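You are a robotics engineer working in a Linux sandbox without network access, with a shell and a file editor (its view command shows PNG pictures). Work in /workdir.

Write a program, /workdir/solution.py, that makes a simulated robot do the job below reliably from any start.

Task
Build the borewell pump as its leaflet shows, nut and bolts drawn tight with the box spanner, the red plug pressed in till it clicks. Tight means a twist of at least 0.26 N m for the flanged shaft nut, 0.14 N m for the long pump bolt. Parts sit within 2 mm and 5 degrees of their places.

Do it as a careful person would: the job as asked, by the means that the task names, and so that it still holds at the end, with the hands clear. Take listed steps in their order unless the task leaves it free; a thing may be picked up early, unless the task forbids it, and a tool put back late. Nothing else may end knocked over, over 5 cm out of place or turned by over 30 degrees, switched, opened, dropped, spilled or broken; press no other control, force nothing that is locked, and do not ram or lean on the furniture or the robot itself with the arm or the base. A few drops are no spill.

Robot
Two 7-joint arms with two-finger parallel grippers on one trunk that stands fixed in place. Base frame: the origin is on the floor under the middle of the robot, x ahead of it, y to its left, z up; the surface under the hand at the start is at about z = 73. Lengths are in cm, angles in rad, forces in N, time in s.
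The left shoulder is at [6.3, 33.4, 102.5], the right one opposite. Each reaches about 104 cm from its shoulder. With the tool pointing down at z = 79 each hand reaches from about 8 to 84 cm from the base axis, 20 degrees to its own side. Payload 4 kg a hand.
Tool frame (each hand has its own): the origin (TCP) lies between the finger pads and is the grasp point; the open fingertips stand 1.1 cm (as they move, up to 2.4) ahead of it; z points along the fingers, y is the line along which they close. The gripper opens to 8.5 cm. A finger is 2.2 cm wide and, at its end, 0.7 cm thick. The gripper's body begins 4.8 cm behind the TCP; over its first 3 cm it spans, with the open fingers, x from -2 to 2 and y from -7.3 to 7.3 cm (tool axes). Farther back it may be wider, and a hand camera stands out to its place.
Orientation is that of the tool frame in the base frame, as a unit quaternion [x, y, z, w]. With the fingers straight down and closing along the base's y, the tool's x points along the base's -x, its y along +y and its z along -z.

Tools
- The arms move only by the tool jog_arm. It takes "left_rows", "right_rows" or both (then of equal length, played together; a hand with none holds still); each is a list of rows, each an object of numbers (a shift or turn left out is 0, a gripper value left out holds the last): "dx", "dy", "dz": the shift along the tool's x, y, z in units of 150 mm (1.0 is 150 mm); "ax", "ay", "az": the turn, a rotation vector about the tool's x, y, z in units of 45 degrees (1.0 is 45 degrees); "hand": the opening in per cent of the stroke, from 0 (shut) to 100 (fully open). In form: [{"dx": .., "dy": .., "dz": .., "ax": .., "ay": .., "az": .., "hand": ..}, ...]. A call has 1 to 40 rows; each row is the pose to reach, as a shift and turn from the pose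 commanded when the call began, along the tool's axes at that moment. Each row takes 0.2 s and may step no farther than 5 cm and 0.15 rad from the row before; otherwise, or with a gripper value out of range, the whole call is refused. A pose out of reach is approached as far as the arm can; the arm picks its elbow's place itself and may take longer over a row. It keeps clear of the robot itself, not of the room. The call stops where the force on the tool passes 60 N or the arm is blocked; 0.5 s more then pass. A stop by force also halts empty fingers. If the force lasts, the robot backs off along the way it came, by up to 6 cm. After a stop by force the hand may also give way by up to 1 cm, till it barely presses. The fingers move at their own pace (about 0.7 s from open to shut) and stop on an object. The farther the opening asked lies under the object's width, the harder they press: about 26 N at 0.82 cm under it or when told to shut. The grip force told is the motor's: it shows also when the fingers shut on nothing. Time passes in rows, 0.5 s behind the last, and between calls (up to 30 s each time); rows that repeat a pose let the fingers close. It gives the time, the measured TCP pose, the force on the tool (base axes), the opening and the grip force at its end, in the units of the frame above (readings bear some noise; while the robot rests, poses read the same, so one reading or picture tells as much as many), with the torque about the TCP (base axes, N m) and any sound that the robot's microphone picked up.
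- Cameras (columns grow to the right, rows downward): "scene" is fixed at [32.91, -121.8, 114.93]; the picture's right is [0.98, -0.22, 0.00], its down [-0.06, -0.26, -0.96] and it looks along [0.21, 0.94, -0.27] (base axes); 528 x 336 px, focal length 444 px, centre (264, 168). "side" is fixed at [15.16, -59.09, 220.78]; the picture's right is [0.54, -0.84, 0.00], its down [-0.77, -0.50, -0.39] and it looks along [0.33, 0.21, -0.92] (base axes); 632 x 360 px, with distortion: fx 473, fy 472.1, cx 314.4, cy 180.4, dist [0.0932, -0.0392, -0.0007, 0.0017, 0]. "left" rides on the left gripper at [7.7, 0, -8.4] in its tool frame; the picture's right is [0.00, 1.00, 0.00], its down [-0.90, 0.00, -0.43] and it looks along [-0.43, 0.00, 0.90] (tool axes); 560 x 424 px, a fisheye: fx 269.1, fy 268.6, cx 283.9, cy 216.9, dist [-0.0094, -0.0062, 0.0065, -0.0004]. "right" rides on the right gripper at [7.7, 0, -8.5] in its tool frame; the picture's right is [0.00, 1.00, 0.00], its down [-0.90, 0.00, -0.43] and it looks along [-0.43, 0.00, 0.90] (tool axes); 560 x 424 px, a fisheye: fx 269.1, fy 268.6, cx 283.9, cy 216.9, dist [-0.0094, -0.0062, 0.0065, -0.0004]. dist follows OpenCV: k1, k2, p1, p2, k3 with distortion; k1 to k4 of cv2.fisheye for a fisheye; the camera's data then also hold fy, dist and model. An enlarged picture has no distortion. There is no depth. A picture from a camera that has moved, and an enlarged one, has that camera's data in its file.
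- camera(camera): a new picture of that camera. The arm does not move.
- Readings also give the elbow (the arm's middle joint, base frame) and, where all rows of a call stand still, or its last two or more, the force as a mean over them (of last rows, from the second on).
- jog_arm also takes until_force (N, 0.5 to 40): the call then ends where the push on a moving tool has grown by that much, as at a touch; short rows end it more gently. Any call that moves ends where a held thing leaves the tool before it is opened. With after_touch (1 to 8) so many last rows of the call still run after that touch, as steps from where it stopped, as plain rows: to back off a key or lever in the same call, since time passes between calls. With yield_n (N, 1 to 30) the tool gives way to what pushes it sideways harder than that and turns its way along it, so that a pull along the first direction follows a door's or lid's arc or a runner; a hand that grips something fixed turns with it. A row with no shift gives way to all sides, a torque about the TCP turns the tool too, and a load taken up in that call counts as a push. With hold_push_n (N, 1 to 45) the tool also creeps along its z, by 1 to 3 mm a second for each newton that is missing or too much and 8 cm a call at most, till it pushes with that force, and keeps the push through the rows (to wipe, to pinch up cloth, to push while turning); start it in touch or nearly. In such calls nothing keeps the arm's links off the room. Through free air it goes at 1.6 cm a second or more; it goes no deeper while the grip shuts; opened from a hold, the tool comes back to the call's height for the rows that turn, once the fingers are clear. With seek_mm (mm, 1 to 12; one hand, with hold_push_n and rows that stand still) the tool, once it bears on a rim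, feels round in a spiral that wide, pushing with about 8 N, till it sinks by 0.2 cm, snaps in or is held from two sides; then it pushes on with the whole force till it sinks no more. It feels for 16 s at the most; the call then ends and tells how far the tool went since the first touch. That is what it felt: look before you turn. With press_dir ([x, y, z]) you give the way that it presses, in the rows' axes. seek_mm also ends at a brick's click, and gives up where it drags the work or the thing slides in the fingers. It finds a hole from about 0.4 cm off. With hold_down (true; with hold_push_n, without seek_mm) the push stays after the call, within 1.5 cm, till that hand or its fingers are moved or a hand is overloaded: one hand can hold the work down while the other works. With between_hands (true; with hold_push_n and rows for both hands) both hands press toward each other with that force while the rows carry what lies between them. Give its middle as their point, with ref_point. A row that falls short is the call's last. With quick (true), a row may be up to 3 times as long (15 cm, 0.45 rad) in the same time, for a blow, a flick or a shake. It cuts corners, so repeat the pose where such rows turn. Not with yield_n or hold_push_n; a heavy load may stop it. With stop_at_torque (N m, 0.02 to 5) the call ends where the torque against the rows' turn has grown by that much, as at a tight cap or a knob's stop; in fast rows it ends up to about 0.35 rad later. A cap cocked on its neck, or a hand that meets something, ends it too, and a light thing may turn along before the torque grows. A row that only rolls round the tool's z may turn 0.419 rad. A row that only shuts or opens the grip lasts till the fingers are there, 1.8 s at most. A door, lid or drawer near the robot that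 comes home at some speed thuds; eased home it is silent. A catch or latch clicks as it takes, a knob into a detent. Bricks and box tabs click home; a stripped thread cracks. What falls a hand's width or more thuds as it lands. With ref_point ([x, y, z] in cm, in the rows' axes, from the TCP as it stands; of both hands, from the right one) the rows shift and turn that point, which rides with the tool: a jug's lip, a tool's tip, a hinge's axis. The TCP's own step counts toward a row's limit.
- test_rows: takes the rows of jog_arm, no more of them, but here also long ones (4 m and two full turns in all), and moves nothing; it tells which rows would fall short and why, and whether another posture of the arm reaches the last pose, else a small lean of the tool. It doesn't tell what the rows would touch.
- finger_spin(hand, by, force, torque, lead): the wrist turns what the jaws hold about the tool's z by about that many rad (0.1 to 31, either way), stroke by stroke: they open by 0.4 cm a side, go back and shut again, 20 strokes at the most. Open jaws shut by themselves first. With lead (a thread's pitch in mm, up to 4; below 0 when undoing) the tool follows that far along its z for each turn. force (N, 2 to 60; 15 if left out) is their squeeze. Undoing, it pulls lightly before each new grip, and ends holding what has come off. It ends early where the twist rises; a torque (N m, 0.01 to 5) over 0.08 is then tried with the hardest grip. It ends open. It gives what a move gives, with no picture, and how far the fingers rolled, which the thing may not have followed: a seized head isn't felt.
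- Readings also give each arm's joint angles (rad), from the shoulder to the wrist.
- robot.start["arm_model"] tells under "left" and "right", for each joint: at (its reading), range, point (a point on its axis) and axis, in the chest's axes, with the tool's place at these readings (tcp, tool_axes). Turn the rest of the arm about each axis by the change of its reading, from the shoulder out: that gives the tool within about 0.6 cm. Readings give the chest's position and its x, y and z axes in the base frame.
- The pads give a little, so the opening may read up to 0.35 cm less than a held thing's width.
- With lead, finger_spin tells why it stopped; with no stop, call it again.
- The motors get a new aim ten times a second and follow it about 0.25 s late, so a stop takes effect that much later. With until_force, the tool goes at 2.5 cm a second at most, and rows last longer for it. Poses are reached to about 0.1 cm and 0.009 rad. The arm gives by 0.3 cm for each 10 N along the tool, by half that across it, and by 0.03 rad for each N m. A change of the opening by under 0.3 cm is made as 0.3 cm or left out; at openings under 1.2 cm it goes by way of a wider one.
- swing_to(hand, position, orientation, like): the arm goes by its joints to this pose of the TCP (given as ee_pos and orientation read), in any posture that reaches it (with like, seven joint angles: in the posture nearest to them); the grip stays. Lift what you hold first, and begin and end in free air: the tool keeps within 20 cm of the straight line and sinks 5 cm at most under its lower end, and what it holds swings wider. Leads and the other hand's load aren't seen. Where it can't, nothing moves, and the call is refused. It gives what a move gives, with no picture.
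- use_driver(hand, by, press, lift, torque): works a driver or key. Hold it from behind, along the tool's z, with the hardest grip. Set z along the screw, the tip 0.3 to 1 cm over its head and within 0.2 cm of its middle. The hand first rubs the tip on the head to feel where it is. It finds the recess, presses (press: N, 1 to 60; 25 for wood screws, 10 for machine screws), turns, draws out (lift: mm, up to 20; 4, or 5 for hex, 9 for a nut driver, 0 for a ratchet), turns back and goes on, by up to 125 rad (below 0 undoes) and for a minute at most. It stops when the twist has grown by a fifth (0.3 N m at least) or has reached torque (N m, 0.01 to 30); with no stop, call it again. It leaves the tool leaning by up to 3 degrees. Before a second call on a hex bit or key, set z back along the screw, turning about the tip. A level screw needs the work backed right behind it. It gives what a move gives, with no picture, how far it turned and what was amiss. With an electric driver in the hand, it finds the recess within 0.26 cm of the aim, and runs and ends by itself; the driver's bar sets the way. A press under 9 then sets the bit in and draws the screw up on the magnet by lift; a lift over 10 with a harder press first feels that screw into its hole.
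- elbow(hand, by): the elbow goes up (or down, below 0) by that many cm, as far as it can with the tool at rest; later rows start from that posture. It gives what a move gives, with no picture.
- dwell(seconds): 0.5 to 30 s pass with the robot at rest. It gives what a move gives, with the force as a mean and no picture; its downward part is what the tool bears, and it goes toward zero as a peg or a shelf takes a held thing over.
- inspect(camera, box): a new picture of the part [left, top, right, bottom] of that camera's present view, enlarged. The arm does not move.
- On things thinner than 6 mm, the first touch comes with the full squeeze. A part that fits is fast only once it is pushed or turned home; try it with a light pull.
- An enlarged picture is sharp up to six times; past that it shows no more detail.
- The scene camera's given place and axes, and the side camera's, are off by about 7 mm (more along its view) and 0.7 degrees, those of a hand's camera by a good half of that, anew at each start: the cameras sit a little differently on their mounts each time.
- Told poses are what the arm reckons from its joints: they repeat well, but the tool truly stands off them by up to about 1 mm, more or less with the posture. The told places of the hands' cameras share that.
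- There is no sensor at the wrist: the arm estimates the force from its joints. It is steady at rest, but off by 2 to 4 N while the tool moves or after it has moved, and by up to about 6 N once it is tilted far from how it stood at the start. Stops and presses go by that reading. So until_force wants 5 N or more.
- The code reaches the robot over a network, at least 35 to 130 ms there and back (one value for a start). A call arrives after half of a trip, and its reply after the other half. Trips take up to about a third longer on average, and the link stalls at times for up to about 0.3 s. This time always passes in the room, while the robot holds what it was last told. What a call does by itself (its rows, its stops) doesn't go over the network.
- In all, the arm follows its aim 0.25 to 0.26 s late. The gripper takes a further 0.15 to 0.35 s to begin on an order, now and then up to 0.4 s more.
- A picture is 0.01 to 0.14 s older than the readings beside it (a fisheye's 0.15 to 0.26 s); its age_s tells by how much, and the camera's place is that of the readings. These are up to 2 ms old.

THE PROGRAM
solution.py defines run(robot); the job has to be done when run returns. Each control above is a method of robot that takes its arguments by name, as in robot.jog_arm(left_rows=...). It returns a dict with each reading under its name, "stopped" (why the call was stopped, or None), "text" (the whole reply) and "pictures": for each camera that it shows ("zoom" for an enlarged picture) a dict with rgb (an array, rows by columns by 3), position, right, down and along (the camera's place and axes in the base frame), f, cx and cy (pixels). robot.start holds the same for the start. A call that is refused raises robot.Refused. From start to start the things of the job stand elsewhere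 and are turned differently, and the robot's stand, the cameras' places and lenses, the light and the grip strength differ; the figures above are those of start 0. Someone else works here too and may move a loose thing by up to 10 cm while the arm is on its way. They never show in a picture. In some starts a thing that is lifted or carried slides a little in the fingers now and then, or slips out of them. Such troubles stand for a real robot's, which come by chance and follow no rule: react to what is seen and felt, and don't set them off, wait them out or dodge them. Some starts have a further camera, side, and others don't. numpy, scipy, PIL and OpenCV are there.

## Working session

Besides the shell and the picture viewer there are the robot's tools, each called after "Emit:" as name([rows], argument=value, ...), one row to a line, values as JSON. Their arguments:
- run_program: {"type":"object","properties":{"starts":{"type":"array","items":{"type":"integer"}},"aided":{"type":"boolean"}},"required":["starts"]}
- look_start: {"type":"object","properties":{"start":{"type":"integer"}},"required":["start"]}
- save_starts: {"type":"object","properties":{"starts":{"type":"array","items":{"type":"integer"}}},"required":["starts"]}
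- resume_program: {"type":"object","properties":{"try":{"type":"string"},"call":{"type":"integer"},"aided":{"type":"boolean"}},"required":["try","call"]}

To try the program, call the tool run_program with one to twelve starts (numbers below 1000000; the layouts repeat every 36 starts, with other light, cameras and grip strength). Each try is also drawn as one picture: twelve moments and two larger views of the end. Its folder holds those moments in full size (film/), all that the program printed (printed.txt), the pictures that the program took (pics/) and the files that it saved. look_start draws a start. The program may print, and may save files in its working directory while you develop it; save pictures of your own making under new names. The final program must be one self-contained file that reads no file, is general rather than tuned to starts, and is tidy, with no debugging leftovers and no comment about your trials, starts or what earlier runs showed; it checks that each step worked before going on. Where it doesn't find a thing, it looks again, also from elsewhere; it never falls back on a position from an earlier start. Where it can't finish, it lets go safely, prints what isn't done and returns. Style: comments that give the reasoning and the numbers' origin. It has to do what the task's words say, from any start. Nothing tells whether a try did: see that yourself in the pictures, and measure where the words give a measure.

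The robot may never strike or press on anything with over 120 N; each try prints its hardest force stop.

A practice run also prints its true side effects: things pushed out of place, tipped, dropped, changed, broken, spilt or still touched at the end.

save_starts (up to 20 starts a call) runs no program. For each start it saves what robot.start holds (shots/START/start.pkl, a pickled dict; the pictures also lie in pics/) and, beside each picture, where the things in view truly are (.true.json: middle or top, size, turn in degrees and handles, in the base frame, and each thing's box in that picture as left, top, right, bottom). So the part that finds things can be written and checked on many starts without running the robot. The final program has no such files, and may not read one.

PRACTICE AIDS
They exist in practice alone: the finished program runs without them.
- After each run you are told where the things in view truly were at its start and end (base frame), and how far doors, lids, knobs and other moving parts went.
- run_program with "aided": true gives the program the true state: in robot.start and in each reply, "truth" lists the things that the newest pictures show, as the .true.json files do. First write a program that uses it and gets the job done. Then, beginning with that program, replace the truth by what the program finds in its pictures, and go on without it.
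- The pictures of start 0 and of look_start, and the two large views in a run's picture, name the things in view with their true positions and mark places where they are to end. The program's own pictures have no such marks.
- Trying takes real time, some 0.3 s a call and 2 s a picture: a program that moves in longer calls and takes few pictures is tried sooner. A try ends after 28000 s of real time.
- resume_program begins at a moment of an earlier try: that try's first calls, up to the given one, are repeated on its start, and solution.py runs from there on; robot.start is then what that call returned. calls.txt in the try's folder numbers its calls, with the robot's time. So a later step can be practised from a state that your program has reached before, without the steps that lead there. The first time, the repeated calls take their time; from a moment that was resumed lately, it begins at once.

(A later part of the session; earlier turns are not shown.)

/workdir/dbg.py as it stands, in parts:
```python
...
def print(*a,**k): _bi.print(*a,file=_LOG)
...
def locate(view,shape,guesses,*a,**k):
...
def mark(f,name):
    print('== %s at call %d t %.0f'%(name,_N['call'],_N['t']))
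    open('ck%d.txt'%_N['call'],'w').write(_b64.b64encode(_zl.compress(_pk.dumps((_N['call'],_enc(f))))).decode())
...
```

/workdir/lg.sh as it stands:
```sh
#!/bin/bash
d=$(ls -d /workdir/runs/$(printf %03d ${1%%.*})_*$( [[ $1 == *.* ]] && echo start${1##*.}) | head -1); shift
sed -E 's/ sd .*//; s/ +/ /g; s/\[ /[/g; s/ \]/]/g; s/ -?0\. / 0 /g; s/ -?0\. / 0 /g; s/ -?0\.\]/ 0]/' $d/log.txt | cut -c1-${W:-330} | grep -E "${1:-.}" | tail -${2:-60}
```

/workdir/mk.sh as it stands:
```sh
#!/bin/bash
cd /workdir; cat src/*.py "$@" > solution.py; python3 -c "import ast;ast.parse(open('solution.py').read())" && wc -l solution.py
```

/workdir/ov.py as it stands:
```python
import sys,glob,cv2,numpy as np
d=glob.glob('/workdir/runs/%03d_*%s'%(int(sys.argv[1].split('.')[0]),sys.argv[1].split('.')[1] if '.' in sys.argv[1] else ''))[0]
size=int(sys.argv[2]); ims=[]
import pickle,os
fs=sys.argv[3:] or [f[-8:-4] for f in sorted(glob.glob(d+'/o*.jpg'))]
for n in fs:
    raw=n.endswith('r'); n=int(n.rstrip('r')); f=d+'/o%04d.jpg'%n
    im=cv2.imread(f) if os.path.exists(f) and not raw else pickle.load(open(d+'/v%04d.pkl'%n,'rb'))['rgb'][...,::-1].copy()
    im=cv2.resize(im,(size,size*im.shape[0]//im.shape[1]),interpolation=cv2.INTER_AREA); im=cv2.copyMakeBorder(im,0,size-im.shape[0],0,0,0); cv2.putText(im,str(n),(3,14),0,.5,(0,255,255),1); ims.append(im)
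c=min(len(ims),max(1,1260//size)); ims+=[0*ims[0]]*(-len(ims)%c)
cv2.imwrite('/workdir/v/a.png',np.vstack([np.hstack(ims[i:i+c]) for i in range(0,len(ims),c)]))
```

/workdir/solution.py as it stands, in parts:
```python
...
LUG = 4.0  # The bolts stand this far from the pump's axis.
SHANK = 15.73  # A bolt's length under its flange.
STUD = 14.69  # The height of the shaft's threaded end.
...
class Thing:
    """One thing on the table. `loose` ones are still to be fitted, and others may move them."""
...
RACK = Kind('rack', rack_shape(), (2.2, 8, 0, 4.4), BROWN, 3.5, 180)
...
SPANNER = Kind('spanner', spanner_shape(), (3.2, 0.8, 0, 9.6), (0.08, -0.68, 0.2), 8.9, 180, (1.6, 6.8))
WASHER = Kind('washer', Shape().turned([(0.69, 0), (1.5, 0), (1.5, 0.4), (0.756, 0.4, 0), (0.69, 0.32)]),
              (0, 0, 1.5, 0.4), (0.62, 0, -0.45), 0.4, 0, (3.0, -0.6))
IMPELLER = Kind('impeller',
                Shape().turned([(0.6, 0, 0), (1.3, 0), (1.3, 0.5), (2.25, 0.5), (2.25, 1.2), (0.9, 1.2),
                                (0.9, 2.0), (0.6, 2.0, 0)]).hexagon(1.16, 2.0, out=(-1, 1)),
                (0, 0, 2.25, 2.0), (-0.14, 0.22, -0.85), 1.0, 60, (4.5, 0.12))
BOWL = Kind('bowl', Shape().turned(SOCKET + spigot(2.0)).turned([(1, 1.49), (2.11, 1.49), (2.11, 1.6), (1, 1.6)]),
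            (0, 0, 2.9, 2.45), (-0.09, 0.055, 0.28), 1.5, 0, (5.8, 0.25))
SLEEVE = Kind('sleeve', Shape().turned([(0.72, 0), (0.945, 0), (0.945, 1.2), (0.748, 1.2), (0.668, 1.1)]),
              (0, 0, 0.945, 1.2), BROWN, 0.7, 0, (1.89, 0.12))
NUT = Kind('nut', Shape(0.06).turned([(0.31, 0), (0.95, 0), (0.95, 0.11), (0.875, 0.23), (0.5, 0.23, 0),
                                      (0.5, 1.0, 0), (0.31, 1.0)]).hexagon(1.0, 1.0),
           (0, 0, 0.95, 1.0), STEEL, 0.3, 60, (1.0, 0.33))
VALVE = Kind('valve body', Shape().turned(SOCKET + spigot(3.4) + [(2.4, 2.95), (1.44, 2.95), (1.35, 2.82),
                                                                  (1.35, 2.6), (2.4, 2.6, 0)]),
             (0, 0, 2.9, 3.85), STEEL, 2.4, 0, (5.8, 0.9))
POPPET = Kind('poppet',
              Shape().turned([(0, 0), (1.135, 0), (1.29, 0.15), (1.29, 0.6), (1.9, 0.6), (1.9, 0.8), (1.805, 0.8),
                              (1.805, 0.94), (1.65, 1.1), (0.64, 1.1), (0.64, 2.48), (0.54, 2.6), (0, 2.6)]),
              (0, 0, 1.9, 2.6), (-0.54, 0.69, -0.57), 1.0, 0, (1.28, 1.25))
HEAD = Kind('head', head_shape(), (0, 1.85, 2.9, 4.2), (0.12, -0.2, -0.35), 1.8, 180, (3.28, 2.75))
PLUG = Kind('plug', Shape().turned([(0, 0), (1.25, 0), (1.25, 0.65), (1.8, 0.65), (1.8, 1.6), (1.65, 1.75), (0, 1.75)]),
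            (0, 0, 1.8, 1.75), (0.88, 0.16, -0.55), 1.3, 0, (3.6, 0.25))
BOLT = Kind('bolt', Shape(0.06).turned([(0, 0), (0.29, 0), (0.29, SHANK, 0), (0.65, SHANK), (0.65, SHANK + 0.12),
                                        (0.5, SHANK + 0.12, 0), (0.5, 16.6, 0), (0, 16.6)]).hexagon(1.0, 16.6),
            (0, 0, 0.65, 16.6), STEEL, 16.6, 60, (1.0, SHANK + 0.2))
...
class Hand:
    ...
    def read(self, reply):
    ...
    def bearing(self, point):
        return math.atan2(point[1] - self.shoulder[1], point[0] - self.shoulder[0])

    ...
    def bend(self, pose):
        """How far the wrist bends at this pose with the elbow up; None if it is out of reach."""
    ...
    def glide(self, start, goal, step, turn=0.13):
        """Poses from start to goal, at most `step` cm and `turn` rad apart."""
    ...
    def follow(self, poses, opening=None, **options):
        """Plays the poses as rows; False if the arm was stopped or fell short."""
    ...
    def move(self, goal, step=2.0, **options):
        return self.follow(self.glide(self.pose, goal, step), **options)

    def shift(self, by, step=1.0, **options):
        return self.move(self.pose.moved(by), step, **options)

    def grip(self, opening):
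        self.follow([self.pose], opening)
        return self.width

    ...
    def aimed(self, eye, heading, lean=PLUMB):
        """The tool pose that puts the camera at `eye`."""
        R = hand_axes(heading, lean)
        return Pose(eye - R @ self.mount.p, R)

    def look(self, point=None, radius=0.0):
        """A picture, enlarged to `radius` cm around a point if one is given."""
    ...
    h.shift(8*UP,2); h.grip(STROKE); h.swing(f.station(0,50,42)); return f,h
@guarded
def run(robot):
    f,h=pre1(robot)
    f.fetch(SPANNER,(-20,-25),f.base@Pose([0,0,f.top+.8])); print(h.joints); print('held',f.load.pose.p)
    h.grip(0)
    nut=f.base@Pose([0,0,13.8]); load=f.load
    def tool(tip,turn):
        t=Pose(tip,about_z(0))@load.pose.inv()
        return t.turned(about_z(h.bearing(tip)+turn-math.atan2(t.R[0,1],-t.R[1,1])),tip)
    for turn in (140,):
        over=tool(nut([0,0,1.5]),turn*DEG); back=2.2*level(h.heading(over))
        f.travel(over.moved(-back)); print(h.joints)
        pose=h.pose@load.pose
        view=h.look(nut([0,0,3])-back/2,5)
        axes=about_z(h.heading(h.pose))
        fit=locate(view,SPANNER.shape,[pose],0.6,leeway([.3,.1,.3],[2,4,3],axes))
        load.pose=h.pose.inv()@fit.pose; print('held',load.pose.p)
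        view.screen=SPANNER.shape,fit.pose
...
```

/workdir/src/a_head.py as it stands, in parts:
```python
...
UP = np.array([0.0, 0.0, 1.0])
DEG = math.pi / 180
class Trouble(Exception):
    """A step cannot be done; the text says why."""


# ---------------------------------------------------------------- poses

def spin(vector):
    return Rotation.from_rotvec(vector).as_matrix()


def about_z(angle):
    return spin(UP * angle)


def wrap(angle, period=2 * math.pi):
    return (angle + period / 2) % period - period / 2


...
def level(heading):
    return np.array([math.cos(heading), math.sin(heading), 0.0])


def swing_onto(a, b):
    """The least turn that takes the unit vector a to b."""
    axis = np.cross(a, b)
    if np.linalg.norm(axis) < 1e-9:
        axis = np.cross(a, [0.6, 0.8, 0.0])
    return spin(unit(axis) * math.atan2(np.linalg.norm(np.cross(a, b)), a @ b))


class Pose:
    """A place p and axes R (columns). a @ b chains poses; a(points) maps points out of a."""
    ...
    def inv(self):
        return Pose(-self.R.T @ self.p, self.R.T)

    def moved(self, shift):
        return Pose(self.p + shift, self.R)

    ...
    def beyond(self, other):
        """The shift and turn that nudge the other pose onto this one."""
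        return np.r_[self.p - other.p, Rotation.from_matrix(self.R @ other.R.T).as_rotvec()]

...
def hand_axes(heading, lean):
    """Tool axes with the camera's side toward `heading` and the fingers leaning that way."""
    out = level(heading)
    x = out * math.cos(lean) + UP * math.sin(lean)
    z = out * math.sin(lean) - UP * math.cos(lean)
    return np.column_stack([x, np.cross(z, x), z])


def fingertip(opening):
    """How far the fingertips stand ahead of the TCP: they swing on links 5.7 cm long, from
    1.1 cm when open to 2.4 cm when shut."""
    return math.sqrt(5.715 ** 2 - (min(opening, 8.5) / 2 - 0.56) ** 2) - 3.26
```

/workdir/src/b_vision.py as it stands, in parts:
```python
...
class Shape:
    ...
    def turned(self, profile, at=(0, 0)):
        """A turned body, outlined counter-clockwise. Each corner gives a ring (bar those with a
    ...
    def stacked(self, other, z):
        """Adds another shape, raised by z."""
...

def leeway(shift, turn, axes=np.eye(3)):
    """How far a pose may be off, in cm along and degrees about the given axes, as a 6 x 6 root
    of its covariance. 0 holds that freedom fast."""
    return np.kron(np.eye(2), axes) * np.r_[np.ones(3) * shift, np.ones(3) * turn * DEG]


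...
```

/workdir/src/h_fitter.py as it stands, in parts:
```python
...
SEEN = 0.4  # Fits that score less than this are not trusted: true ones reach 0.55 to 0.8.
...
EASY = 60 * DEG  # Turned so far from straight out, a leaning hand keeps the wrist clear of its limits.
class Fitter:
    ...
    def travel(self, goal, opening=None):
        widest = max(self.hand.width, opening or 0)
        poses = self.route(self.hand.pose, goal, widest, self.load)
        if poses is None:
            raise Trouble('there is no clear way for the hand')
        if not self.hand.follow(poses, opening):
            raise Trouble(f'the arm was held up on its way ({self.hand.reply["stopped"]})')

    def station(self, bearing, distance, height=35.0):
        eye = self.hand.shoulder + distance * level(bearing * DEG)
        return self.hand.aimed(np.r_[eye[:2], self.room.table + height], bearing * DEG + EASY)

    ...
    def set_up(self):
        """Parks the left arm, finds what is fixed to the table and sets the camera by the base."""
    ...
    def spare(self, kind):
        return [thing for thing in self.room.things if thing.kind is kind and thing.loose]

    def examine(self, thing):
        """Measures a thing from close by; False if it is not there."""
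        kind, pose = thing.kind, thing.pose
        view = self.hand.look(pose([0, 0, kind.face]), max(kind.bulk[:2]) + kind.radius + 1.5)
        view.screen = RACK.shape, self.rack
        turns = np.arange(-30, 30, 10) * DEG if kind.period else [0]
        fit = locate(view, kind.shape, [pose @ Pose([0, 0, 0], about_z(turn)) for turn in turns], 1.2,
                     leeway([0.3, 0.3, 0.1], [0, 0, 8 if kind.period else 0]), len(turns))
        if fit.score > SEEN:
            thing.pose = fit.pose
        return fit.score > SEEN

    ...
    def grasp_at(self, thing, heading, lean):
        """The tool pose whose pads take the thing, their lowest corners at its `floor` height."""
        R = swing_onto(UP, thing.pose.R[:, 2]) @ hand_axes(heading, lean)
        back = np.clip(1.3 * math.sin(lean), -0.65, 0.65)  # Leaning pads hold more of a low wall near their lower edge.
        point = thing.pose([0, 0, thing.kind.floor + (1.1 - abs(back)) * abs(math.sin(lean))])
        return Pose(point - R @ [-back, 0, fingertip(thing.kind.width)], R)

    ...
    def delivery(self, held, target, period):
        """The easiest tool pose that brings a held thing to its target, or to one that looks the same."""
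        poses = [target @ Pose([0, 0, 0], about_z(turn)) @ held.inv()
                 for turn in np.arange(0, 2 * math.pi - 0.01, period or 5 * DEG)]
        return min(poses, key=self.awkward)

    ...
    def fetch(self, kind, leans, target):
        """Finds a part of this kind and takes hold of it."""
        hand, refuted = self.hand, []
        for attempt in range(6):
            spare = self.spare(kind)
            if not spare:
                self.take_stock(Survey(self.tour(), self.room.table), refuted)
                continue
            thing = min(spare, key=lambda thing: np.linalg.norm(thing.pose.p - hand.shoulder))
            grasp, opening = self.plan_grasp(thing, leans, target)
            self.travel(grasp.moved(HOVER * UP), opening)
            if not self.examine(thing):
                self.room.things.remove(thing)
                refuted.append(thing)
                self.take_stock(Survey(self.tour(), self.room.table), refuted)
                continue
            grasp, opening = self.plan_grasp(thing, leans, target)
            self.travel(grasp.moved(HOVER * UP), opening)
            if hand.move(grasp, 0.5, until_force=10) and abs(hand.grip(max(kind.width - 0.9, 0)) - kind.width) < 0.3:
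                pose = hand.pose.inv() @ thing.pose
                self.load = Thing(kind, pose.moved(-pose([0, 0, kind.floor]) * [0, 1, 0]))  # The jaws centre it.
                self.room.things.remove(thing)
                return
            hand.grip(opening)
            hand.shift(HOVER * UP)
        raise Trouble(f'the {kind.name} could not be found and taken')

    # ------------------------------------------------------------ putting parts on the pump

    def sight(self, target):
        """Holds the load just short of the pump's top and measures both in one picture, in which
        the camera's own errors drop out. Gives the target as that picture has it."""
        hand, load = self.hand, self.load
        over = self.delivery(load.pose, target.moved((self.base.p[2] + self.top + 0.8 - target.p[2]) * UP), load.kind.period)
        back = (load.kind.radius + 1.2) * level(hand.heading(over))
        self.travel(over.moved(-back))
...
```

```bash
cd /workdir && cp -r src src_old2 && python3 - <<'E'
s=open('src/b_vision.py').read()
s=s.replace('''def leeway(shift, turn, axes=np.eye(3)):
    """How far a pose may be off, in cm along and degrees about the given axes, as a 6 x 6 root
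    of its covariance. 0 holds that freedom fast."""
    return np.kron(np.eye(2), axes) * np.r_[np.ones(3) * shift, np.ones(3) * turn * DEG]
''','''def leeway(shift, turn, axes=np.eye(3), pivot=(0, 0, 0)):
    """How far a pose may be off, in cm along and degrees about the given axes, as a 6 x 6 root
    of its covariance. 0 holds that freedom fast. It turns about a point `pivot` away from it."""
    spread = np.kron(np.eye(2), axes) * np.r_[np.ones(3) * shift, np.ones(3) * turn * DEG]
    spread[:3, 3:] = np.cross(pivot, spread[3:, 3:].T).T
    return spread
''')
open('src/b_vision.py','w').write(s)

s=open('src/a_head.py').read()
s=s.replace('''    """A step cannot be done; the text says why."""
''','''    """A step cannot be done; the text says why."""


class Slipped(Trouble):
    """What the fingers held has left them."""
''')
open('src/a_head.py','w').write(s)

s=open('src/h_fitter.py').read()
s=s[:s.index("    # ------------------------------------------------------------ putting parts on the pump")]
s=s.replace('''        if not self.hand.follow(poses, opening):
            raise Trouble(f'the arm was held up on its way ({self.hand.reply["stopped"]})')
''','''        if not self.carry(poses, opening):
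            raise Trouble(f'the arm was held up on its way ({self.hand.reply["stopped"]})')

    def carry(self, poses, opening=None, **options):
        """Plays the poses, and notices when the jaws close in on where the load was."""
        arrived = self.hand.follow(poses, opening, **options)
        if self.load is not None and not arrived:
            self.hand.read(self.robot.dwell(seconds=1))
        if self.load is not None and self.hand.width < self.load.kind.width - 0.5:
            self.load = None
            raise Slipped('it slipped out of the fingers')
        return arrived

    def ease(self, goal, step=0.3, **options):
        return self.carry(self.hand.glide(self.hand.pose, goal, step), **options)
''')
s+='''    # ------------------------------------------------------------ putting things in their places

    def sight(self, over, shape, pose, turns=None):
        """Holds the load just short of the tool pose `over`, and measures it and a mark of the
        given shape in one picture, so that the camera's own errors drop out. Gives the mark's
        pose; its turn is measured too if `turns` to try (in degrees) are given."""
        hand, load, kind = self.hand, self.load, self.load.kind
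        back = (max(kind.radius, 1) + 1.2) * level(hand.heading(over))
        self.travel(over.moved(-back))
        view = hand.look((hand.pose @ load.pose)([0, 0, kind.height / 4]) + 0.3 * back,
                         max(kind.bulk[:2]) + kind.radius + 2 + kind.height / 5)
        held = hand.pose @ load.pose
        pivot = held([0, 0, kind.floor + 0.5])
        # It may have slid down between the pads, or, if it is long, swung about them.
        guesses = [held.moved(-slid * UP) for slid in (1.05, 0.7, 0, 0.35, -0.35)]
        if kind in (BOLT, SPANNER):
            guesses = [held.turned(spin(hand.pose.R[:, 1] * swing * DEG), pivot) for swing in np.arange(-5, 5.1, 0.5)]
        spread = leeway([0.4, 0.1, 0.3], [2, 5, 5 if kind.period else 0], about_z(hand.heading(hand.pose)), pivot - held.p)
        fit = locate(view, kind.shape, guesses, 0.6, spread, 3)
        if fit.score < SEEN:
            raise Trouble(f'the {kind.name} does not show in the fingers')
        load.pose = hand.pose.inv() @ fit.pose
        view.screen = kind.shape, fit.pose
        guesses = [pose @ Pose([0, 0, 0], about_z(turn * DEG)) for turn in turns or [0]]
        return locate(view, shape, guesses, 0.3, leeway([0.1, 0.1, 0.06], [0, 0, 5 if turns else 0]), len(guesses)).pose

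    def upright(self, target, period):
        """The tool pose that puts the load at the target, with the least turn about its axis
        that makes the two agree but for multiples of `period`."""
        pose = self.hand.pose @ self.load.pose
        turn = (target.inv() @ Pose(pose.p, swing_onto(pose.R[:, 2], UP) @ pose.R)).yaw
        if period:
            turn -= wrap(turn, period)
        return target @ Pose([0, 0, 0], about_z(turn)) @ self.load.pose.inv()

    def lower(self, goal, force=10):
        """Brings the load over its goal and down, till it touches; gives how far it is short."""
        load = self.load.pose
        self.ease(goal.moved(((self.hand.pose @ load).p[2] - (goal @ load).p[2]) * UP), 1.0)
        self.ease(goal, until_force=force)
        return (self.hand.measured @ load).p[2] - (goal @ load).p[2]

    def let_go(self, place, loose=False):
        """Opens the jaws round the load, which now stands at this place."""
        kind, self.load = self.load.kind, None
        self.hand.grip(kind.width + (0.5 if kind is WASHER else 1.0))
        self.room.things.append(Thing(kind, place, loose))
        return self.room.things[-1]
'''
open('src/h_fitter.py','w').write(s)
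open('src/i_build.py','w').write('''

# ---------------------------------------------------------------- the steps of the leaflet

WRENCH = 125 * DEG  # The spanner's stroke begins with the hand turned so far, where the arm has reach to spare.


class Builder(Fitter):

    def check(self, kind, target):
        """Measures a part on the pump from a slant, where its height shows as a shift."""
        hand = self.hand
        heading = hand.bearing(target.p) + EASY
        middle = target([0, 0, kind.face])
        self.travel(hand.aimed(middle + 17 * UP - 10 * level(heading), heading, 30 * DEG))
        view = hand.look(middle, max(kind.bulk[:2]) + max(kind.radius, 2.5) + 1.5)
        view.screen = kind.shape, target
        pump = locate(view, self.pump, [self.base], 0.3, leeway(0.1, 0)).pose
        target = target.moved(pump.p - self.base.p)
        view.screen = self.pump, pump
        fit = locate(view, kind.shape, [target.moved(high * UP) for high in (0.8, 0, 0.4)], 0.1,
                     leeway([0.05, 0.05, 0.2], [1.5, 1.5, 3 if kind.period else 0]), 3)
        return fit

    def bring(self, kind, place, leans, mark=None, turns=None):
        """Fetches a part and holds it beside its place; gives that place as the camera has it."""
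        above = Pose([*place.p[:2], self.base.p[2] + self.top + 0.8], place.R)
        if self.load is None:
            self.fetch(kind, leans, above)
        shape, pose = (mark.kind.shape, mark.pose) if mark else (self.pump, self.base)
        over = self.delivery(self.load.pose, above, 0 if kind in (NUT, BOLT) else kind.period)
        return self.sight(over, shape, pose, turns) @ pose.inv() @ place

    def fitted(self, thing):
        seat = thing.pose.p[2] - self.base.p[2]
        self.wanted.remove(thing.kind)
        self.pump.stacked(thing.kind.shape, seat)
        self.top = max(self.top, seat + thing.kind.height)
        return thing

    def stack(self, kind, seat, drop=0.1, leans=(30, 35, 40, 45, 50)):
        """Fits a part whose underside belongs `seat` over the table; it is let go `drop` above that."""
        place = self.base @ Pose([0, 0, seat])
        for attempt in range(4):
            short = self.lower(self.upright(self.bring(kind, place, leans).moved(drop * UP), kind.period))
            print('   short %.2f' % short, self.hand.force)
            if short < 0.2:
                thing = self.let_go(place)
                self.check(kind, place)
                return self.fitted(thing)
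        raise Trouble(f'the {kind.name} does not go down')

    def run_down(self, start, seat):
        """Turns what the jaws hold down its thread, of 1 mm pitch, till it is snug."""
        hand = self.hand
        for _ in range(10):
            reply = hand.read(self.robot.finger_spin(hand=hand.side, by=31, lead=1.0, torque=0.05))
            hand.pose = hand.measured
            print('   z', hand.pose.p, hand.joints[6])
            if 'twist' in reply['text']:
                return
        raise Trouble('the thread does not take')

    def start_nut(self, sleeve):
        place = self.base @ Pose([0, 0, 13.8])
        seen = self.bring(NUT, place, (0,), sleeve)
        print('   short %.2f' % self.lower(self.upright(seen.moved((STUD - 0.3 - 13.8) * UP), 0), 8))
        self.run_down(0, 0)
        self.load = None
        self.room.things.append(Thing(NUT, place))
        return self.fitted(self.room.things[-1])

    def start_bolt(self, head, side):
        hand = self.hand
        place = head.pose @ Pose([0, side * LUG, 2.6 - SHANK])
        seen = self.bring(BOLT, place, (20, 25, 30, 35), head, (-2, 0, 2))
        print('   short %.2f' % self.lower(self.upright(seen.moved(0.8 * UP), 0), 8), hand.force)
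        bolt = self.let_go(hand.pose @ self.load.pose)
        print('   bolt', self.base.inv()(bolt.pose.p))
        hand.move(self.grasp_at(Thing(BOLT, Pose(bolt.pose.p, about_z(bolt.pose.yaw))), hand.heading(hand.pose), 0), 1.0)
        hand.look(bolt.pose([0, 0, 16]), 5)
        self.run_down(0, 0)
        hand.look(bolt.pose([0, 0, 16]), 5)
        bolt.pose = place
        return bolt

    def take_spanner(self):
        self.fetch(SPANNER, (-20, -25), self.base @ Pose([0, 0, self.top + 0.8]))
        self.home = self.hand.pose @ self.load.pose

    def put_spanner_back(self):
        home = self.rack @ Pose([0, -4.7, 0.4], about_z(self.home.yaw - self.rack.yaw))
        rack = self.sight(home.moved(4.8 * UP) @ self.load.pose.inv(), RACK.shape, self.rack)
        print('   short %.2f' % self.lower(self.upright((rack @ self.rack.inv() @ home).moved(0.15 * UP), math.pi)))
        self.let_go(home, True)

    def tighten(self, thing, torque):
        hand, kind = self.hand, thing.kind
        for attempt in range(8):
            above = Pose([*thing.pose.p[:2], self.base.p[2] + self.top + 0.7])
            over = above @ self.load.pose.inv()
            over = over.turned(about_z(hand.bearing(above.p) + WRENCH - hand.heading(over)), above.p)
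            seen = self.sight(over, kind.shape, thing.pose, range(-30, 30, 10))
            # The socket's flats face along the handle; it goes down 0.65 cm over the head.
            goal = self.upright(seen @ Pose([0, 0, kind.height - 0.65], about_z(30 * DEG)), 60 * DEG)
            short = self.lower(goal, 8)
            print('   short %.2f' % short, hand.force, hand.torque)
            if short < 0.2:
                stroke = [goal.turned(about_z(-turn * DEG), seen.p) for turn in range(4, 91, 4)]
                self.carry([pose for pose in stroke if hand.bend(pose)], stop_at_torque=torque)
                tight = 'torque' in (hand.reply['stopped'] or '')
                print('   turned', hand.measured.beyond(goal)[5] / DEG, hand.torque)
                self.ease(hand.pose.turned(about_z(8 * DEG), seen.p))
                self.ease(hand.pose.moved(UP))
                if tight:
                    return
        raise Trouble(f'the {kind.name} does not come tight')

    def press_plug(self, head):
        hand = self.hand
        place = head.pose @ Pose([0, 0, 4.2 - 0.65])
        print('   short %.2f' % self.lower(self.upright(self.bring(PLUG, place, (30, 35, 40, 45, 50), head), 0)), hand.force)
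        self.let_go(place)
        self.check(PLUG, place)
        finger = Pose(place([0, 0, PLUG.height + fingertip(0) + 1.0]), hand_axes(hand.bearing(place.p) + EASY, 0))
        self.travel(finger.moved(2 * UP), 0)
        hand.move(finger, 0.5)
        for force in (10, 20, 30, 40):
            hand.move(finger.moved(-2.5 * UP), 0.1, until_force=force)
            print('   press', force, hand.measured.p[2] - finger.p[2] + 1, hand.force)
            hand.move(finger, 0.5)
        self.check(PLUG, place)
''')
open('ex4.py','w').write('''
@guarded
def run(robot):
    f=Builder(robot); f.set_up(); mark(f,'set up')
    f.stack(WASHER,4.2,1.4,(0,10,20,30))
    for i in range(4):
        f.stack(IMPELLER,4.6+2*i,0.35); f.stack(BOWL,4.5+2*i)
    sleeve=f.stack(SLEEVE,12.6,0.3); mark(f,'sleeve')
    nut=f.start_nut(sleeve); f.take_spanner(); f.tighten(nut,0.7); f.put_spanner_back(); mark(f,'nut')
    f.stack(VALVE,12.5); f.stack(POPPET,14.85); head=f.stack(HEAD,15.9); mark(f,'head')
    bolts=[f.start_bolt(head,s) for s in (1,-1)]; mark(f,'bolts')
    f.take_spanner()
    for b in bolts: f.tighten(b,0.45)
    f.put_spanner_back(); mark(f,'tight')
    f.press_plug(head)
    f.travel(f.station(0,50))
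''')
E
grep -n "WASHER" runs/014_start7/solution.py | tail -3; ./mk.sh dbg.py ex4.py
```

```text
929:        self.room.things += [rack, tray, Thing(SPANNER, handles[0], True), Thing(WASHER, washers[0], True),
1095:        hand.grip(kind.width + (0.5 if kind is WASHER else 1.0))
1170:    f.stack(WASHER,4.2,1.4); mark(f,'washer')
1344 solution.py
```

```bash
cd /workdir && sed -i 's/f.stack(WASHER,4.2,1.4,(0,10,20,30))/f.stack(WASHER,4.2,1.4)/' ex4.py && ./mk.sh dbg.py ex4.py
```

```text
1344 solution.py
```

Emit:
run_program(starts=[7])

```text
start 7: the program ran to its end; ended at 139 s after 54 calls; force stops 0; side effects: none; picture: runs/029_start7/film.png
truly, at the start (base frame, cm): fibre thrust washer middle [63.7, -3.8, 74.7], turned -90.0 degrees; black stage impeller middle [64.7, 12.1, 74.0], turned 105.0 degrees; cream diffuser bowl middle [60.8, -40.7, 74.2], turned -102.0 degrees; black stage impeller middle [66.9, -17.1, 74.0], turned 158.0 degrees; cream diffuser bowl middle [70.9, -27.1, 74.2], turned 176.0 degrees; black stage impeller middle [51.8, -38.5, 74.0], turned 42.0 degrees; cream diffuser bowl middle [69.4, -40.6, 74.2], turned -176.0 degrees; black stage impeller middle [41.2, -29.0, 74.0], turned -38.0 degrees; cream diffuser bowl middle [51.0, -62.2, 74.2], turned 0.0 degrees; bronze shaft sleeve middle [46.5, -4.6, 73.6], turned 11.0 degrees; grey valve body middle [73.4, -61.7, 74.9], turned -15.0 degrees; blue valve poppet middle [41.8, 3.2, 74.3], turned 63.0 degrees; brass discharge head middle [49.5, -49.7, 75.1], turned -76.0 degrees; flanged shaft nut middle [63.6, -8.4, 74.7], turned -95.0 degrees; long pump bolt middle [71.8, 4.5, 81.7], turned -90.0 degrees; long pump bolt middle [72.2, 0.4, 81.7],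 turned -90.0 degrees
truly, at the end (base frame, cm): fibre thrust washer middle [63.7, -3.8, 74.7], turned -90.0 degrees; black stage impeller middle [64.7, 12.1, 74.0], turned 105.0 degrees; cream diffuser bowl middle [60.8, -40.7, 74.2], turned -102.0 degrees; black stage impeller middle [66.9, -17.1, 74.0], turned 158.0 degrees; cream diffuser bowl middle [70.9, -27.1, 74.2], turned 176.0 degrees; black stage impeller middle [51.8, -38.5, 74.0], turned 42.0 degrees; cream diffuser bowl middle [69.4, -40.6, 74.2], turned -176.0 degrees; black stage impeller middle [41.2, -29.0, 74.0], turned -38.0 degrees; cream diffuser bowl middle [51.0, -62.2, 74.2], turned 0.0 degrees; bronze shaft sleeve middle [46.5, -4.6, 73.6], turned 11.0 degrees; grey valve body middle [73.4, -61.7, 74.9], turned -15.0 degrees; blue valve poppet middle [41.8, 3.2, 74.3], turned 63.0 degrees; brass discharge head middle [49.5, -49.7, 75.1], turned -76.0 degrees; flanged shaft nut middle [63.6, -8.4, 74.7], turned -95.0 degrees; long pump bolt middle [71.8, 4.5, 81.7], turned -90.0 degrees; long pump bolt middle [72.2, 0.4, 81.7], turned -90.0 degrees
EXC Trouble('the washer cannot be reached')
```

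```bash
cd /workdir && ./lg.sh 29; diff <(sed -n '/def plan_grasp/,/def fetch/p' runs/014_start7/solution.py) <(sed -n '/def plan_grasp/,/def fetch/p' solution.py); diff <(sed -n '/def grasp_at/,/def plan_grasp/p' runs/014_start7/solution.py) <(sed -n '/def grasp_at/,/def plan_grasp/p' solution.py); diff <(sed -n '/def hand_skin/,/def travel/p' runs/014_start7/solution.py) <(sed -n '/def hand_skin/,/def travel/p' solution.py); grep -A2 "^WASHER" runs/014_start7/solution.py
```

```text
== set up at call 51 t 106
 #54 examine WASHER 0.48 d [0. 0.01 -0.17 0 0 0]
Traceback (most recent call last):
 File "solution.py", line 1325, in run
 try: fn(_Spy(robot))
 ~~^^^^^^^^^^^^^
 File "solution.py", line 1333, in run
 f.stack(WASHER,4.2,1.4)
 ~~~~~~~^^^^^^^^^^^^^^^^
 File "solution.py", line 1176, in stack
 short = self.lower(self.upright(self.bring(kind, place, leans).moved(drop * UP), kind.period))
 ~~~~~~~~~~^^^^^^^^^^^^^^^^^^^^
 File "solution.py", line 1160, in bring
 self.fetch(kind, leans, above)
 ~~~~~~~~~~^^^^^^^^^^^^^^^^^^^^
 File "solution.py", line 1073, in fetch
 grasp, opening = self.plan_grasp(thing, leans, target)
 ~~~~~~~~~~~~~~~^^^^^^^^^^^^^^^^^^^^^^
 File "solution.py", line 1055, in plan_grasp
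 raise Trouble(f'the {kind.name} cannot be reached')
<run_path>.Trouble: the washer cannot be reached
8,9c8,9
<         if kind in (NUT, BOLT):  # The pads go on two flats.
<             headings = thing.pose.yaw + np.arange(0, 360, 60) * DEG
---
>         if kind in (NUT, BOLT, SPANNER):  # The pads go on two flats.
>             headings = thing.pose.yaw + np.arange(0, 6.2, kind.period)
4,5c4,5
<         back = min(1.3 * math.sin(lean), 0.65)  # Leaning pads hold more of a low wall near their lower edge.
<         point = thing.pose([0, 0, thing.kind.floor + (1.1 - back) * math.sin(lean)])
---
>         back = np.clip(1.3 * math.sin(lean), -0.65, 0.65)  # Leaning pads hold more of a low wall near their lower edge.
>         point = thing.pose([0, 0, thing.kind.floor + (1.1 - abs(back)) * abs(math.sin(lean))])
3a4,5
>     crank = 0.58 - math.asin((h - 0.56) / 5.715)  # The outer link runs from the finger's heel to a crank.
>     link = np.linspace((0, h + 2.57, tip - 5.3), (0, 3.06 + 3.17 * math.cos(crank), -9 + 3.17 * math.sin(crank)), 6)
7,9c9,11
<                       skin((-1.2, 4, -9.5), (1.2, 7.6, -5.2), 1.2), skin((-2, 0, -10), (2, 4.3, -4.8), 1.0),
<                       skin((-6, 0, -12.5), (-3.5, 2.5, -7.8), 1.3), skin((3.5, 0, -12.8), (10.5, 1.9, -7.6), 1.3),
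<                       skin((3.5, 0, -17.5), (8.7, 5.2, -12.8), 1.3)])
---
>                       *[skin(joint - (1.1, 1.8, 0.8), joint + (1.1, 0.8, 0.8), 1.2) for joint in link],
>                       skin((-2, 0, -10), (2, 4.3, -4.8), 1.0), skin((-6, 0, -12.5), (-3.5, 2.5, -7.8), 1.3),
>                       skin((3.5, 0, -12.8), (10.5, 1.9, -7.6), 1.3), skin((3.5, 0, -17.5), (8.7, 5.2, -12.8), 1.3)])
WASHER = Kind('washer', Shape().turned([(0.69, 0), (1.5, 0), (1.5, 0.4), (0.756, 0.4, 0), (0.69, 0.32)]),
              (0, 0, 1.5, 0.4), (0.62, 0, -0.45), 0.4, 0, (3.0, -0.6))
IMPELLER = Kind('impeller',
```

```bash
cd /workdir && python3 - <<'E'
s=open('src/h_fitter.py').read()
s=s.replace('''        if fit.score > SEEN:
            thing.pose = fit.pose
''','''        if fit.score > SEEN:  # One picture tells depth poorly, but the height that it stands at is known.
            ray = fit.pose([0, 0, kind.face]) - view.cam.p
            thing.pose = fit.pose.moved(ray * (pose.p[2] - fit.pose.p[2]) / ray[2])
''')
open('src/h_fitter.py','w').write(s)
E
./mk.sh dbg.py ex4.py
```

```text
1345 solution.py
```

Emit:
run_program(starts=[7])

```text
start 7: the program ran to its end; ended at 685 s after 223 calls; force stops 0; side effects: none; picture: runs/030_start7/film.png
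truly, at the start (base frame, cm): fibre thrust washer middle [63.7, -3.8, 74.7], turned -90.0 degrees; black stage impeller middle [64.7, 12.1, 74.0], turned 105.0 degrees; cream diffuser bowl middle [60.8, -40.7, 74.2], turned -102.0 degrees; black stage impeller middle [66.9, -17.1, 74.0], turned 158.0 degrees; cream diffuser bowl middle [70.9, -27.1, 74.2], turned 176.0 degrees; black stage impeller middle [51.8, -38.5, 74.0], turned 42.0 degrees; cream diffuser bowl middle [69.4, -40.6, 74.2], turned -176.0 degrees; black stage impeller middle [41.2, -29.0, 74.0], turned -38.0 degrees; cream diffuser bowl middle [51.0, -62.2, 74.2], turned 0.0 degrees; bronze shaft sleeve middle [46.5, -4.6, 73.6], turned 11.0 degrees; grey valve body middle [73.4, -61.7, 74.9], turned -15.0 degrees; blue valve poppet middle [41.8, 3.2, 74.3], turned 63.0 degrees; brass discharge head middle [49.5, -49.7, 75.1], turned -76.0 degrees; flanged shaft nut middle [63.6, -8.4, 74.7], turned -95.0 degrees; long pump bolt middle [71.8, 4.5, 81.7], turned -90.0 degrees; long pump bolt middle [72.2, 0.4, 81.7], turned -90.0 degrees
truly, at the end (base frame, cm): fibre thrust washer middle [57.5, -25.0, 77.4], turned -80.0 degrees; black stage impeller middle [57.5, -25.0, 84.6], turned 151.0 degrees; cream diffuser bowl middle [57.5, -25.0, 80.8], turned -77.0 degrees; black stage impeller middle [57.5, -25.0, 82.6], turned 151.0 degrees; cream diffuser bowl middle [57.5, -25.0, 84.8], turned -169.0 degrees; black stage impeller middle [57.5, -25.0, 80.6], turned 30.0 degrees; cream diffuser bowl middle [57.5, -25.0, 82.8], turned -162.0 degrees; black stage impeller middle [57.5, -25.0, 78.6], turned -28.0 degrees; cream diffuser bowl middle [57.5, -25.0, 78.8], turned 40.0 degrees;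 bronze shaft sleeve middle [57.5, -25.0, 86.2], turned -11.0 degrees; grey valve body middle [73.4, -61.7, 74.9], turned -15.0 degrees; blue valve poppet middle [41.8, 3.2, 74.3], turned 63.0 degrees; brass discharge head middle [49.5, -49.7, 75.1], turned -76.0 degrees; flanged shaft nut middle [57.5, -25.0, 87.3], turned -71.0 degrees; long pump bolt middle [71.8, 4.5, 81.7], turned -90.0 degrees; long pump bolt middle [72.2, 0.4, 81.7], turned -90.0 degrees
EXC Slipped('it slipped out of the fingers')
```

```bash
cd /workdir && W=260 ./lg.sh 30 . 200 | sed -E 's/; the commanded pose now[^F]*//' | grep -v pump | sed -n '/== sleeve/,$p'
```

```text
== sleeve at call 201 t 469
 #204 examine NUT 0.53 d [-0.09 0.06 -0.03 0 0 -5.08]
 #210 sight NUT 0.69 d [-0. 0 -0.04 -2.21 0.09 -0.73]
 #210 sight SLEEVE 0.55 d [0.03 0.02 -0.06 0 0 0]
 short 0.07
 #213 t558 finger_spin {'hand': 'right', 'by': 31, 'lead': 1.0, 'torque': 0.05} | fingers rolled: 17.104 strokes: 6 F [-2.0, -0.2, -1.2] T [-0.02, -0.33, -0.14] w 1.65
 z [57.43 -25.07 90.05] -3.011
 #214 t628 finger_spin {'hand': 'right', 'by': 31, 'lead': 1.0, 'torque': 0.05} | fingers rolled: 15.708 strokes: 6 F [-1.1, 0.2, -3.2] T [-0.08, -0.27, 0.1] w 1.65
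 z [57.46 -25.04 89.76] -3.005
 #215 t665 finger_spin {'hand': 'right', 'by': 31, 'lead': 1.0, 'torque': 0.05} | fingers rolled: 4.276 strokes: 4 stopped: the twist at the wrist rose to the torque asked for F [-0.4, -1.7, -2.0] T [0.3, -0.36, -0.06] w 1.73
 z [57.47 -25.02 89.63] -0.747
 #218 examine SPANNER 0.65 d [0.16 -0.12 -0.07 0 0 -3.01]
 #222 t683 jog_arm {} | stopped in row 5 (right hand): the held thing left the tool; the commanded pose is now the measured one F [-1.1, 0.8, -2.6] T [-0.14, -0.34, -0.05] w 0.68
Traceback (most recent call last):
 File "solution.py", line 1326, in run
 try: fn(_Spy(robot))
 ~~^^^^^^^^^^^^^
 File "solution.py", line 1338, in run
 nut=f.start_nut(sleeve); f.take_spanner(); f.tighten(nut,0.7); f.put_spanner_back(); mark(f,'nut')
 ~~~~~~~~~^^^^^^^^^
 File "solution.py", line 1235, in tighten
 seen = self.sight(over, kind.shape, thing.pose, range(-30, 30, 10))
 File "solution.py", line 1093, in sight
 self.travel(over.moved(-back))
 ~~~~~~~~~~~^^^^^^^^^^^^^^^^^^^
 File "solution.py", line 912, in travel
 if not self.carry(poses, opening):
 ~~~~~~~~~~^^^^^^^^^^^^^^^^
 File "solution.py", line 922, in carry
 raise Slipped('it slipped out of the fingers')
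<run_path>.Slipped: it slipped out of the fingers
```

```bash
cd /workdir && ls runs/030_start7/film; tail -8 runs/030_start7/calls.txt | cut -c1-250; python3 ov.py 30 420 218 210 204
```

```text
00_0s.png
01_36s.png
02_54s.png
03_81s.png
04_105s.png
05_162s.png
06_195s.png
07_247s.png
08_315s.png
09_399s.png
10_476s.png
11_685s.png
216 673.5 s jog_arm
217 674.6 s dwell
218 674.7 s inspect
219 677.1 s jog_arm
220 680.1 s jog_arm
221 681.5 s jog_arm
222 683.0 s jog_arm
223 684.6 s dwell
```

View /workdir/runs/030_start7/film.png

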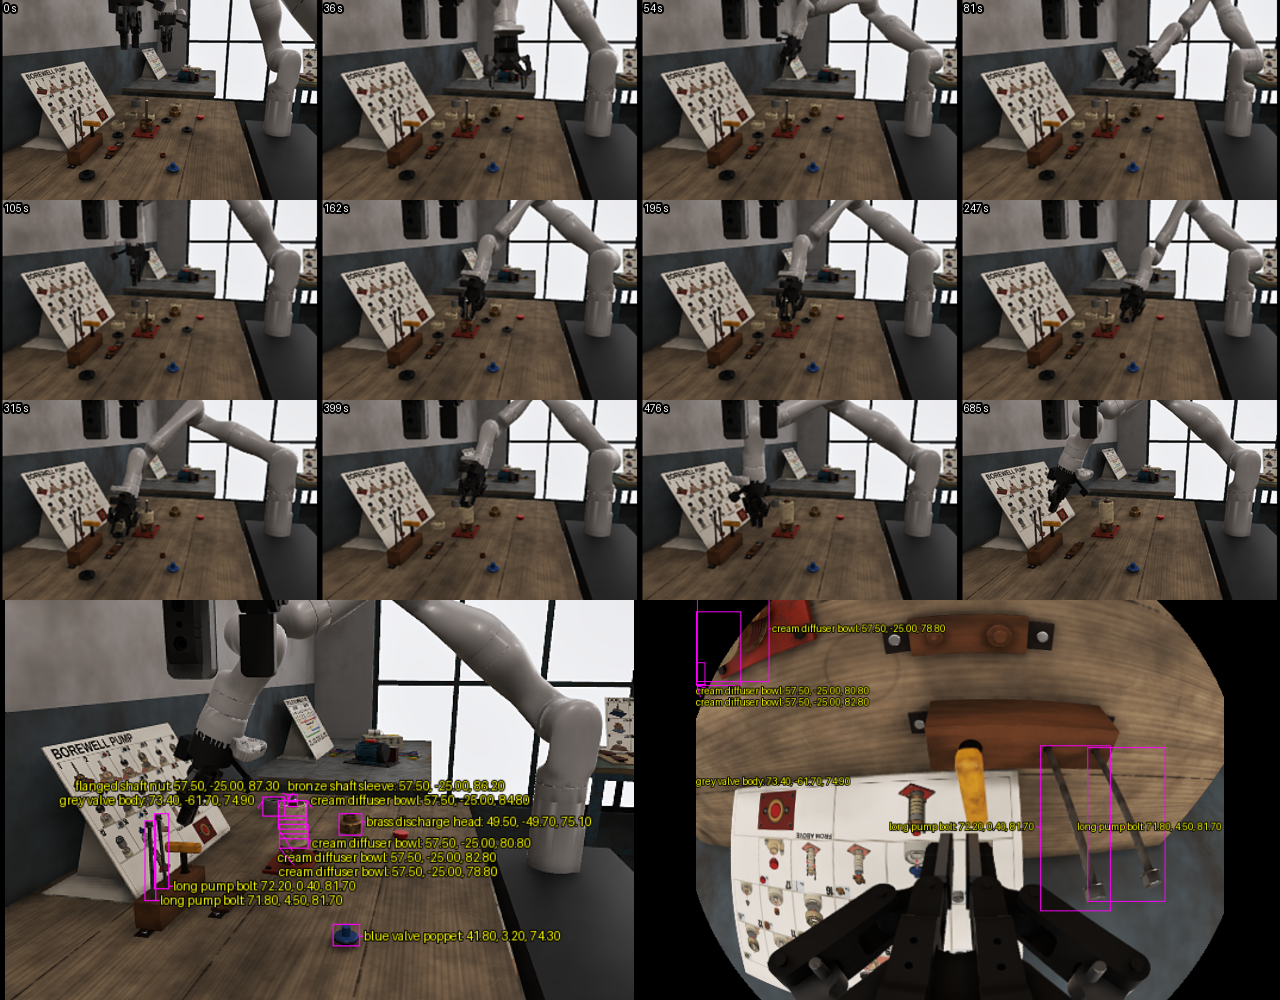

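```bash
cd /workdir && python3 - <<'E'
s=open('src/h_fitter.py').read()
s=s.replace('''            self.load = None
            raise Slipped''','''            self.load = None
            self.room.things.append(self.taken)  # The first place to look for it is where it came from.
            raise Slipped''')
s=s.replace('''                self.room.things.remove(thing)
                return
''','''                self.room.things.remove(thing)
                self.taken = thing
                return
''')
open('src/h_fitter.py','w').write(s)
s=open('src/i_build.py').read()
s=s.replace('''    def take_spanner(self):
        self.fetch(SPANNER, (-20, -25), self.base @ Pose([0, 0, self.top + 0.8]))
        self.home = self.hand.pose @ self.load.pose
''','''    def take_spanner(self):
        if self.load is None:
            self.fetch(SPANNER, (-20, -25), self.base @ Pose([0, 0, self.top + 0.8]))
            self.home = self.hand.pose @ self.load.pose

    def do(self, step, *args):
        for _ in range(5):
            try:
                return step(*args)
            except Slipped as trouble:
                print('SLIP', self.taken.kind.name, self.hand.pose.p - self.taken.pose.p)
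                self.hand.look()
        raise Trouble('it keeps slipping')
''')
s=s.replace('''        for attempt in range(8):
            above = Pose([*thing''','''        self.take_spanner()
        for attempt in range(8):
            above = Pose([*thing''')
s=s.replace('''    def put_spanner_back(self):
''','''    def put_spanner_back(self):
        self.take_spanner()
''')
open('src/i_build.py','w').write(s)
open('ex4.py','w').write('''
def rest(f,sleeve):
    nut=f.do(f.start_nut,sleeve); f.do(f.tighten,nut,0.7); f.do(f.put_spanner_back); mark(f,'nut')
    rest2(f)
def rest2(f):
    f.do(f.stack,VALVE,12.5); f.do(f.stack,POPPET,14.85); head=f.do(f.stack,HEAD,15.9); mark(f,'head')
    rest3(f,head)
def rest3(f,head):
    bolts=[f.do(f.start_bolt,head,s) for s in (1,-1)]; mark(f,'bolts')
    for b in bolts: f.do(f.tighten,b,0.45)
    f.do(f.put_spanner_back); mark(f,'tight')
    f.do(f.press_plug,head)
    f.travel(f.station(0,50))
@guarded
def run(robot):
    f=Builder(robot); f.set_up(); mark(f,'set up')
    f.do(f.stack,WASHER,4.2,1.4)
    for i in range(4):
        f.do(f.stack,IMPELLER,4.6+2*i,0.35); f.do(f.stack,BOWL,4.5+2*i)
    sleeve=f.do(f.stack,SLEEVE,12.6,0.3); mark(f,'sleeve')
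    rest(f,sleeve)
''')
E
./mk.sh dbg.py ex4.py
```

```text
1364 solution.py
```

Emit:
run_program(starts=[7])

```text
start 7: the program ran to its end; ended at 774 s after 284 calls; force stops 0; side effects: bw spanner is still touched; picture: runs/031_start7/film.png
truly, at the start (base frame, cm): fibre thrust washer middle [63.7, -3.8, 74.7], turned -90.0 degrees; black stage impeller middle [64.7, 12.1, 74.0], turned 105.0 degrees; cream diffuser bowl middle [60.8, -40.7, 74.2], turned -102.0 degrees; black stage impeller middle [66.9, -17.1, 74.0], turned 158.0 degrees; cream diffuser bowl middle [70.9, -27.1, 74.2], turned 176.0 degrees; black stage impeller middle [51.8, -38.5, 74.0], turned 42.0 degrees; cream diffuser bowl middle [69.4, -40.6, 74.2], turned -176.0 degrees; black stage impeller middle [41.2, -29.0, 74.0], turned -38.0 degrees; cream diffuser bowl middle [51.0, -62.2, 74.2], turned 0.0 degrees; bronze shaft sleeve middle [46.5, -4.6, 73.6], turned 11.0 degrees; grey valve body middle [73.4, -61.7, 74.9], turned -15.0 degrees; blue valve poppet middle [41.8, 3.2, 74.3], turned 63.0 degrees; brass discharge head middle [49.5, -49.7, 75.1], turned -76.0 degrees; flanged shaft nut middle [63.6, -8.4, 74.7], turned -95.0 degrees; long pump bolt middle [71.8, 4.5, 81.7], turned -90.0 degrees; long pump bolt middle [72.2, 0.4, 81.7], turned -90.0 degrees
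truly, at the end (base frame, cm): fibre thrust washer middle [57.6, -24.9, 77.4], turned -80.0 degrees; black stage impeller middle [57.5, -25.0, 84.6], turned 143.0 degrees; cream diffuser bowl middle [57.5, -25.0, 80.8], turned -76.0 degrees; black stage impeller middle [57.5, -25.0, 82.6], turned 144.0 degrees; cream diffuser bowl middle [57.4, -24.9, 84.8], turned -169.0 degrees; black stage impeller middle [57.5, -25.0, 80.6], turned 26.0 degrees; cream diffuser bowl middle [57.5, -25.0, 82.8], turned -162.0 degrees; black stage impeller middle [57.5, -25.0, 78.6], turned -33.0 degrees; cream diffuser bowl middle [57.5, -25.0, 78.8], turned 40.0 degrees; bronze shaft sleeve middle [57.5, -24.9, 86.2], turned -21.0 degrees; grey valve body middle [73.4, -61.7, 74.9], turned -15.0 degrees; blue valve poppet middle [41.8, 3.2, 74.3], turned 63.0 degrees; brass discharge head middle [49.5, -49.7, 75.1], turned -76.0 degrees; flanged shaft nut middle [57.5, -25.0, 87.3], turned -125.0 degrees; long pump bolt middle [71.8, 4.5, 81.7], turned -90.0 degrees; long pump bolt middle [72.2, 0.4, 81.7], turned -90.0 degrees
EXC Trouble('the nut does not come tight')
```

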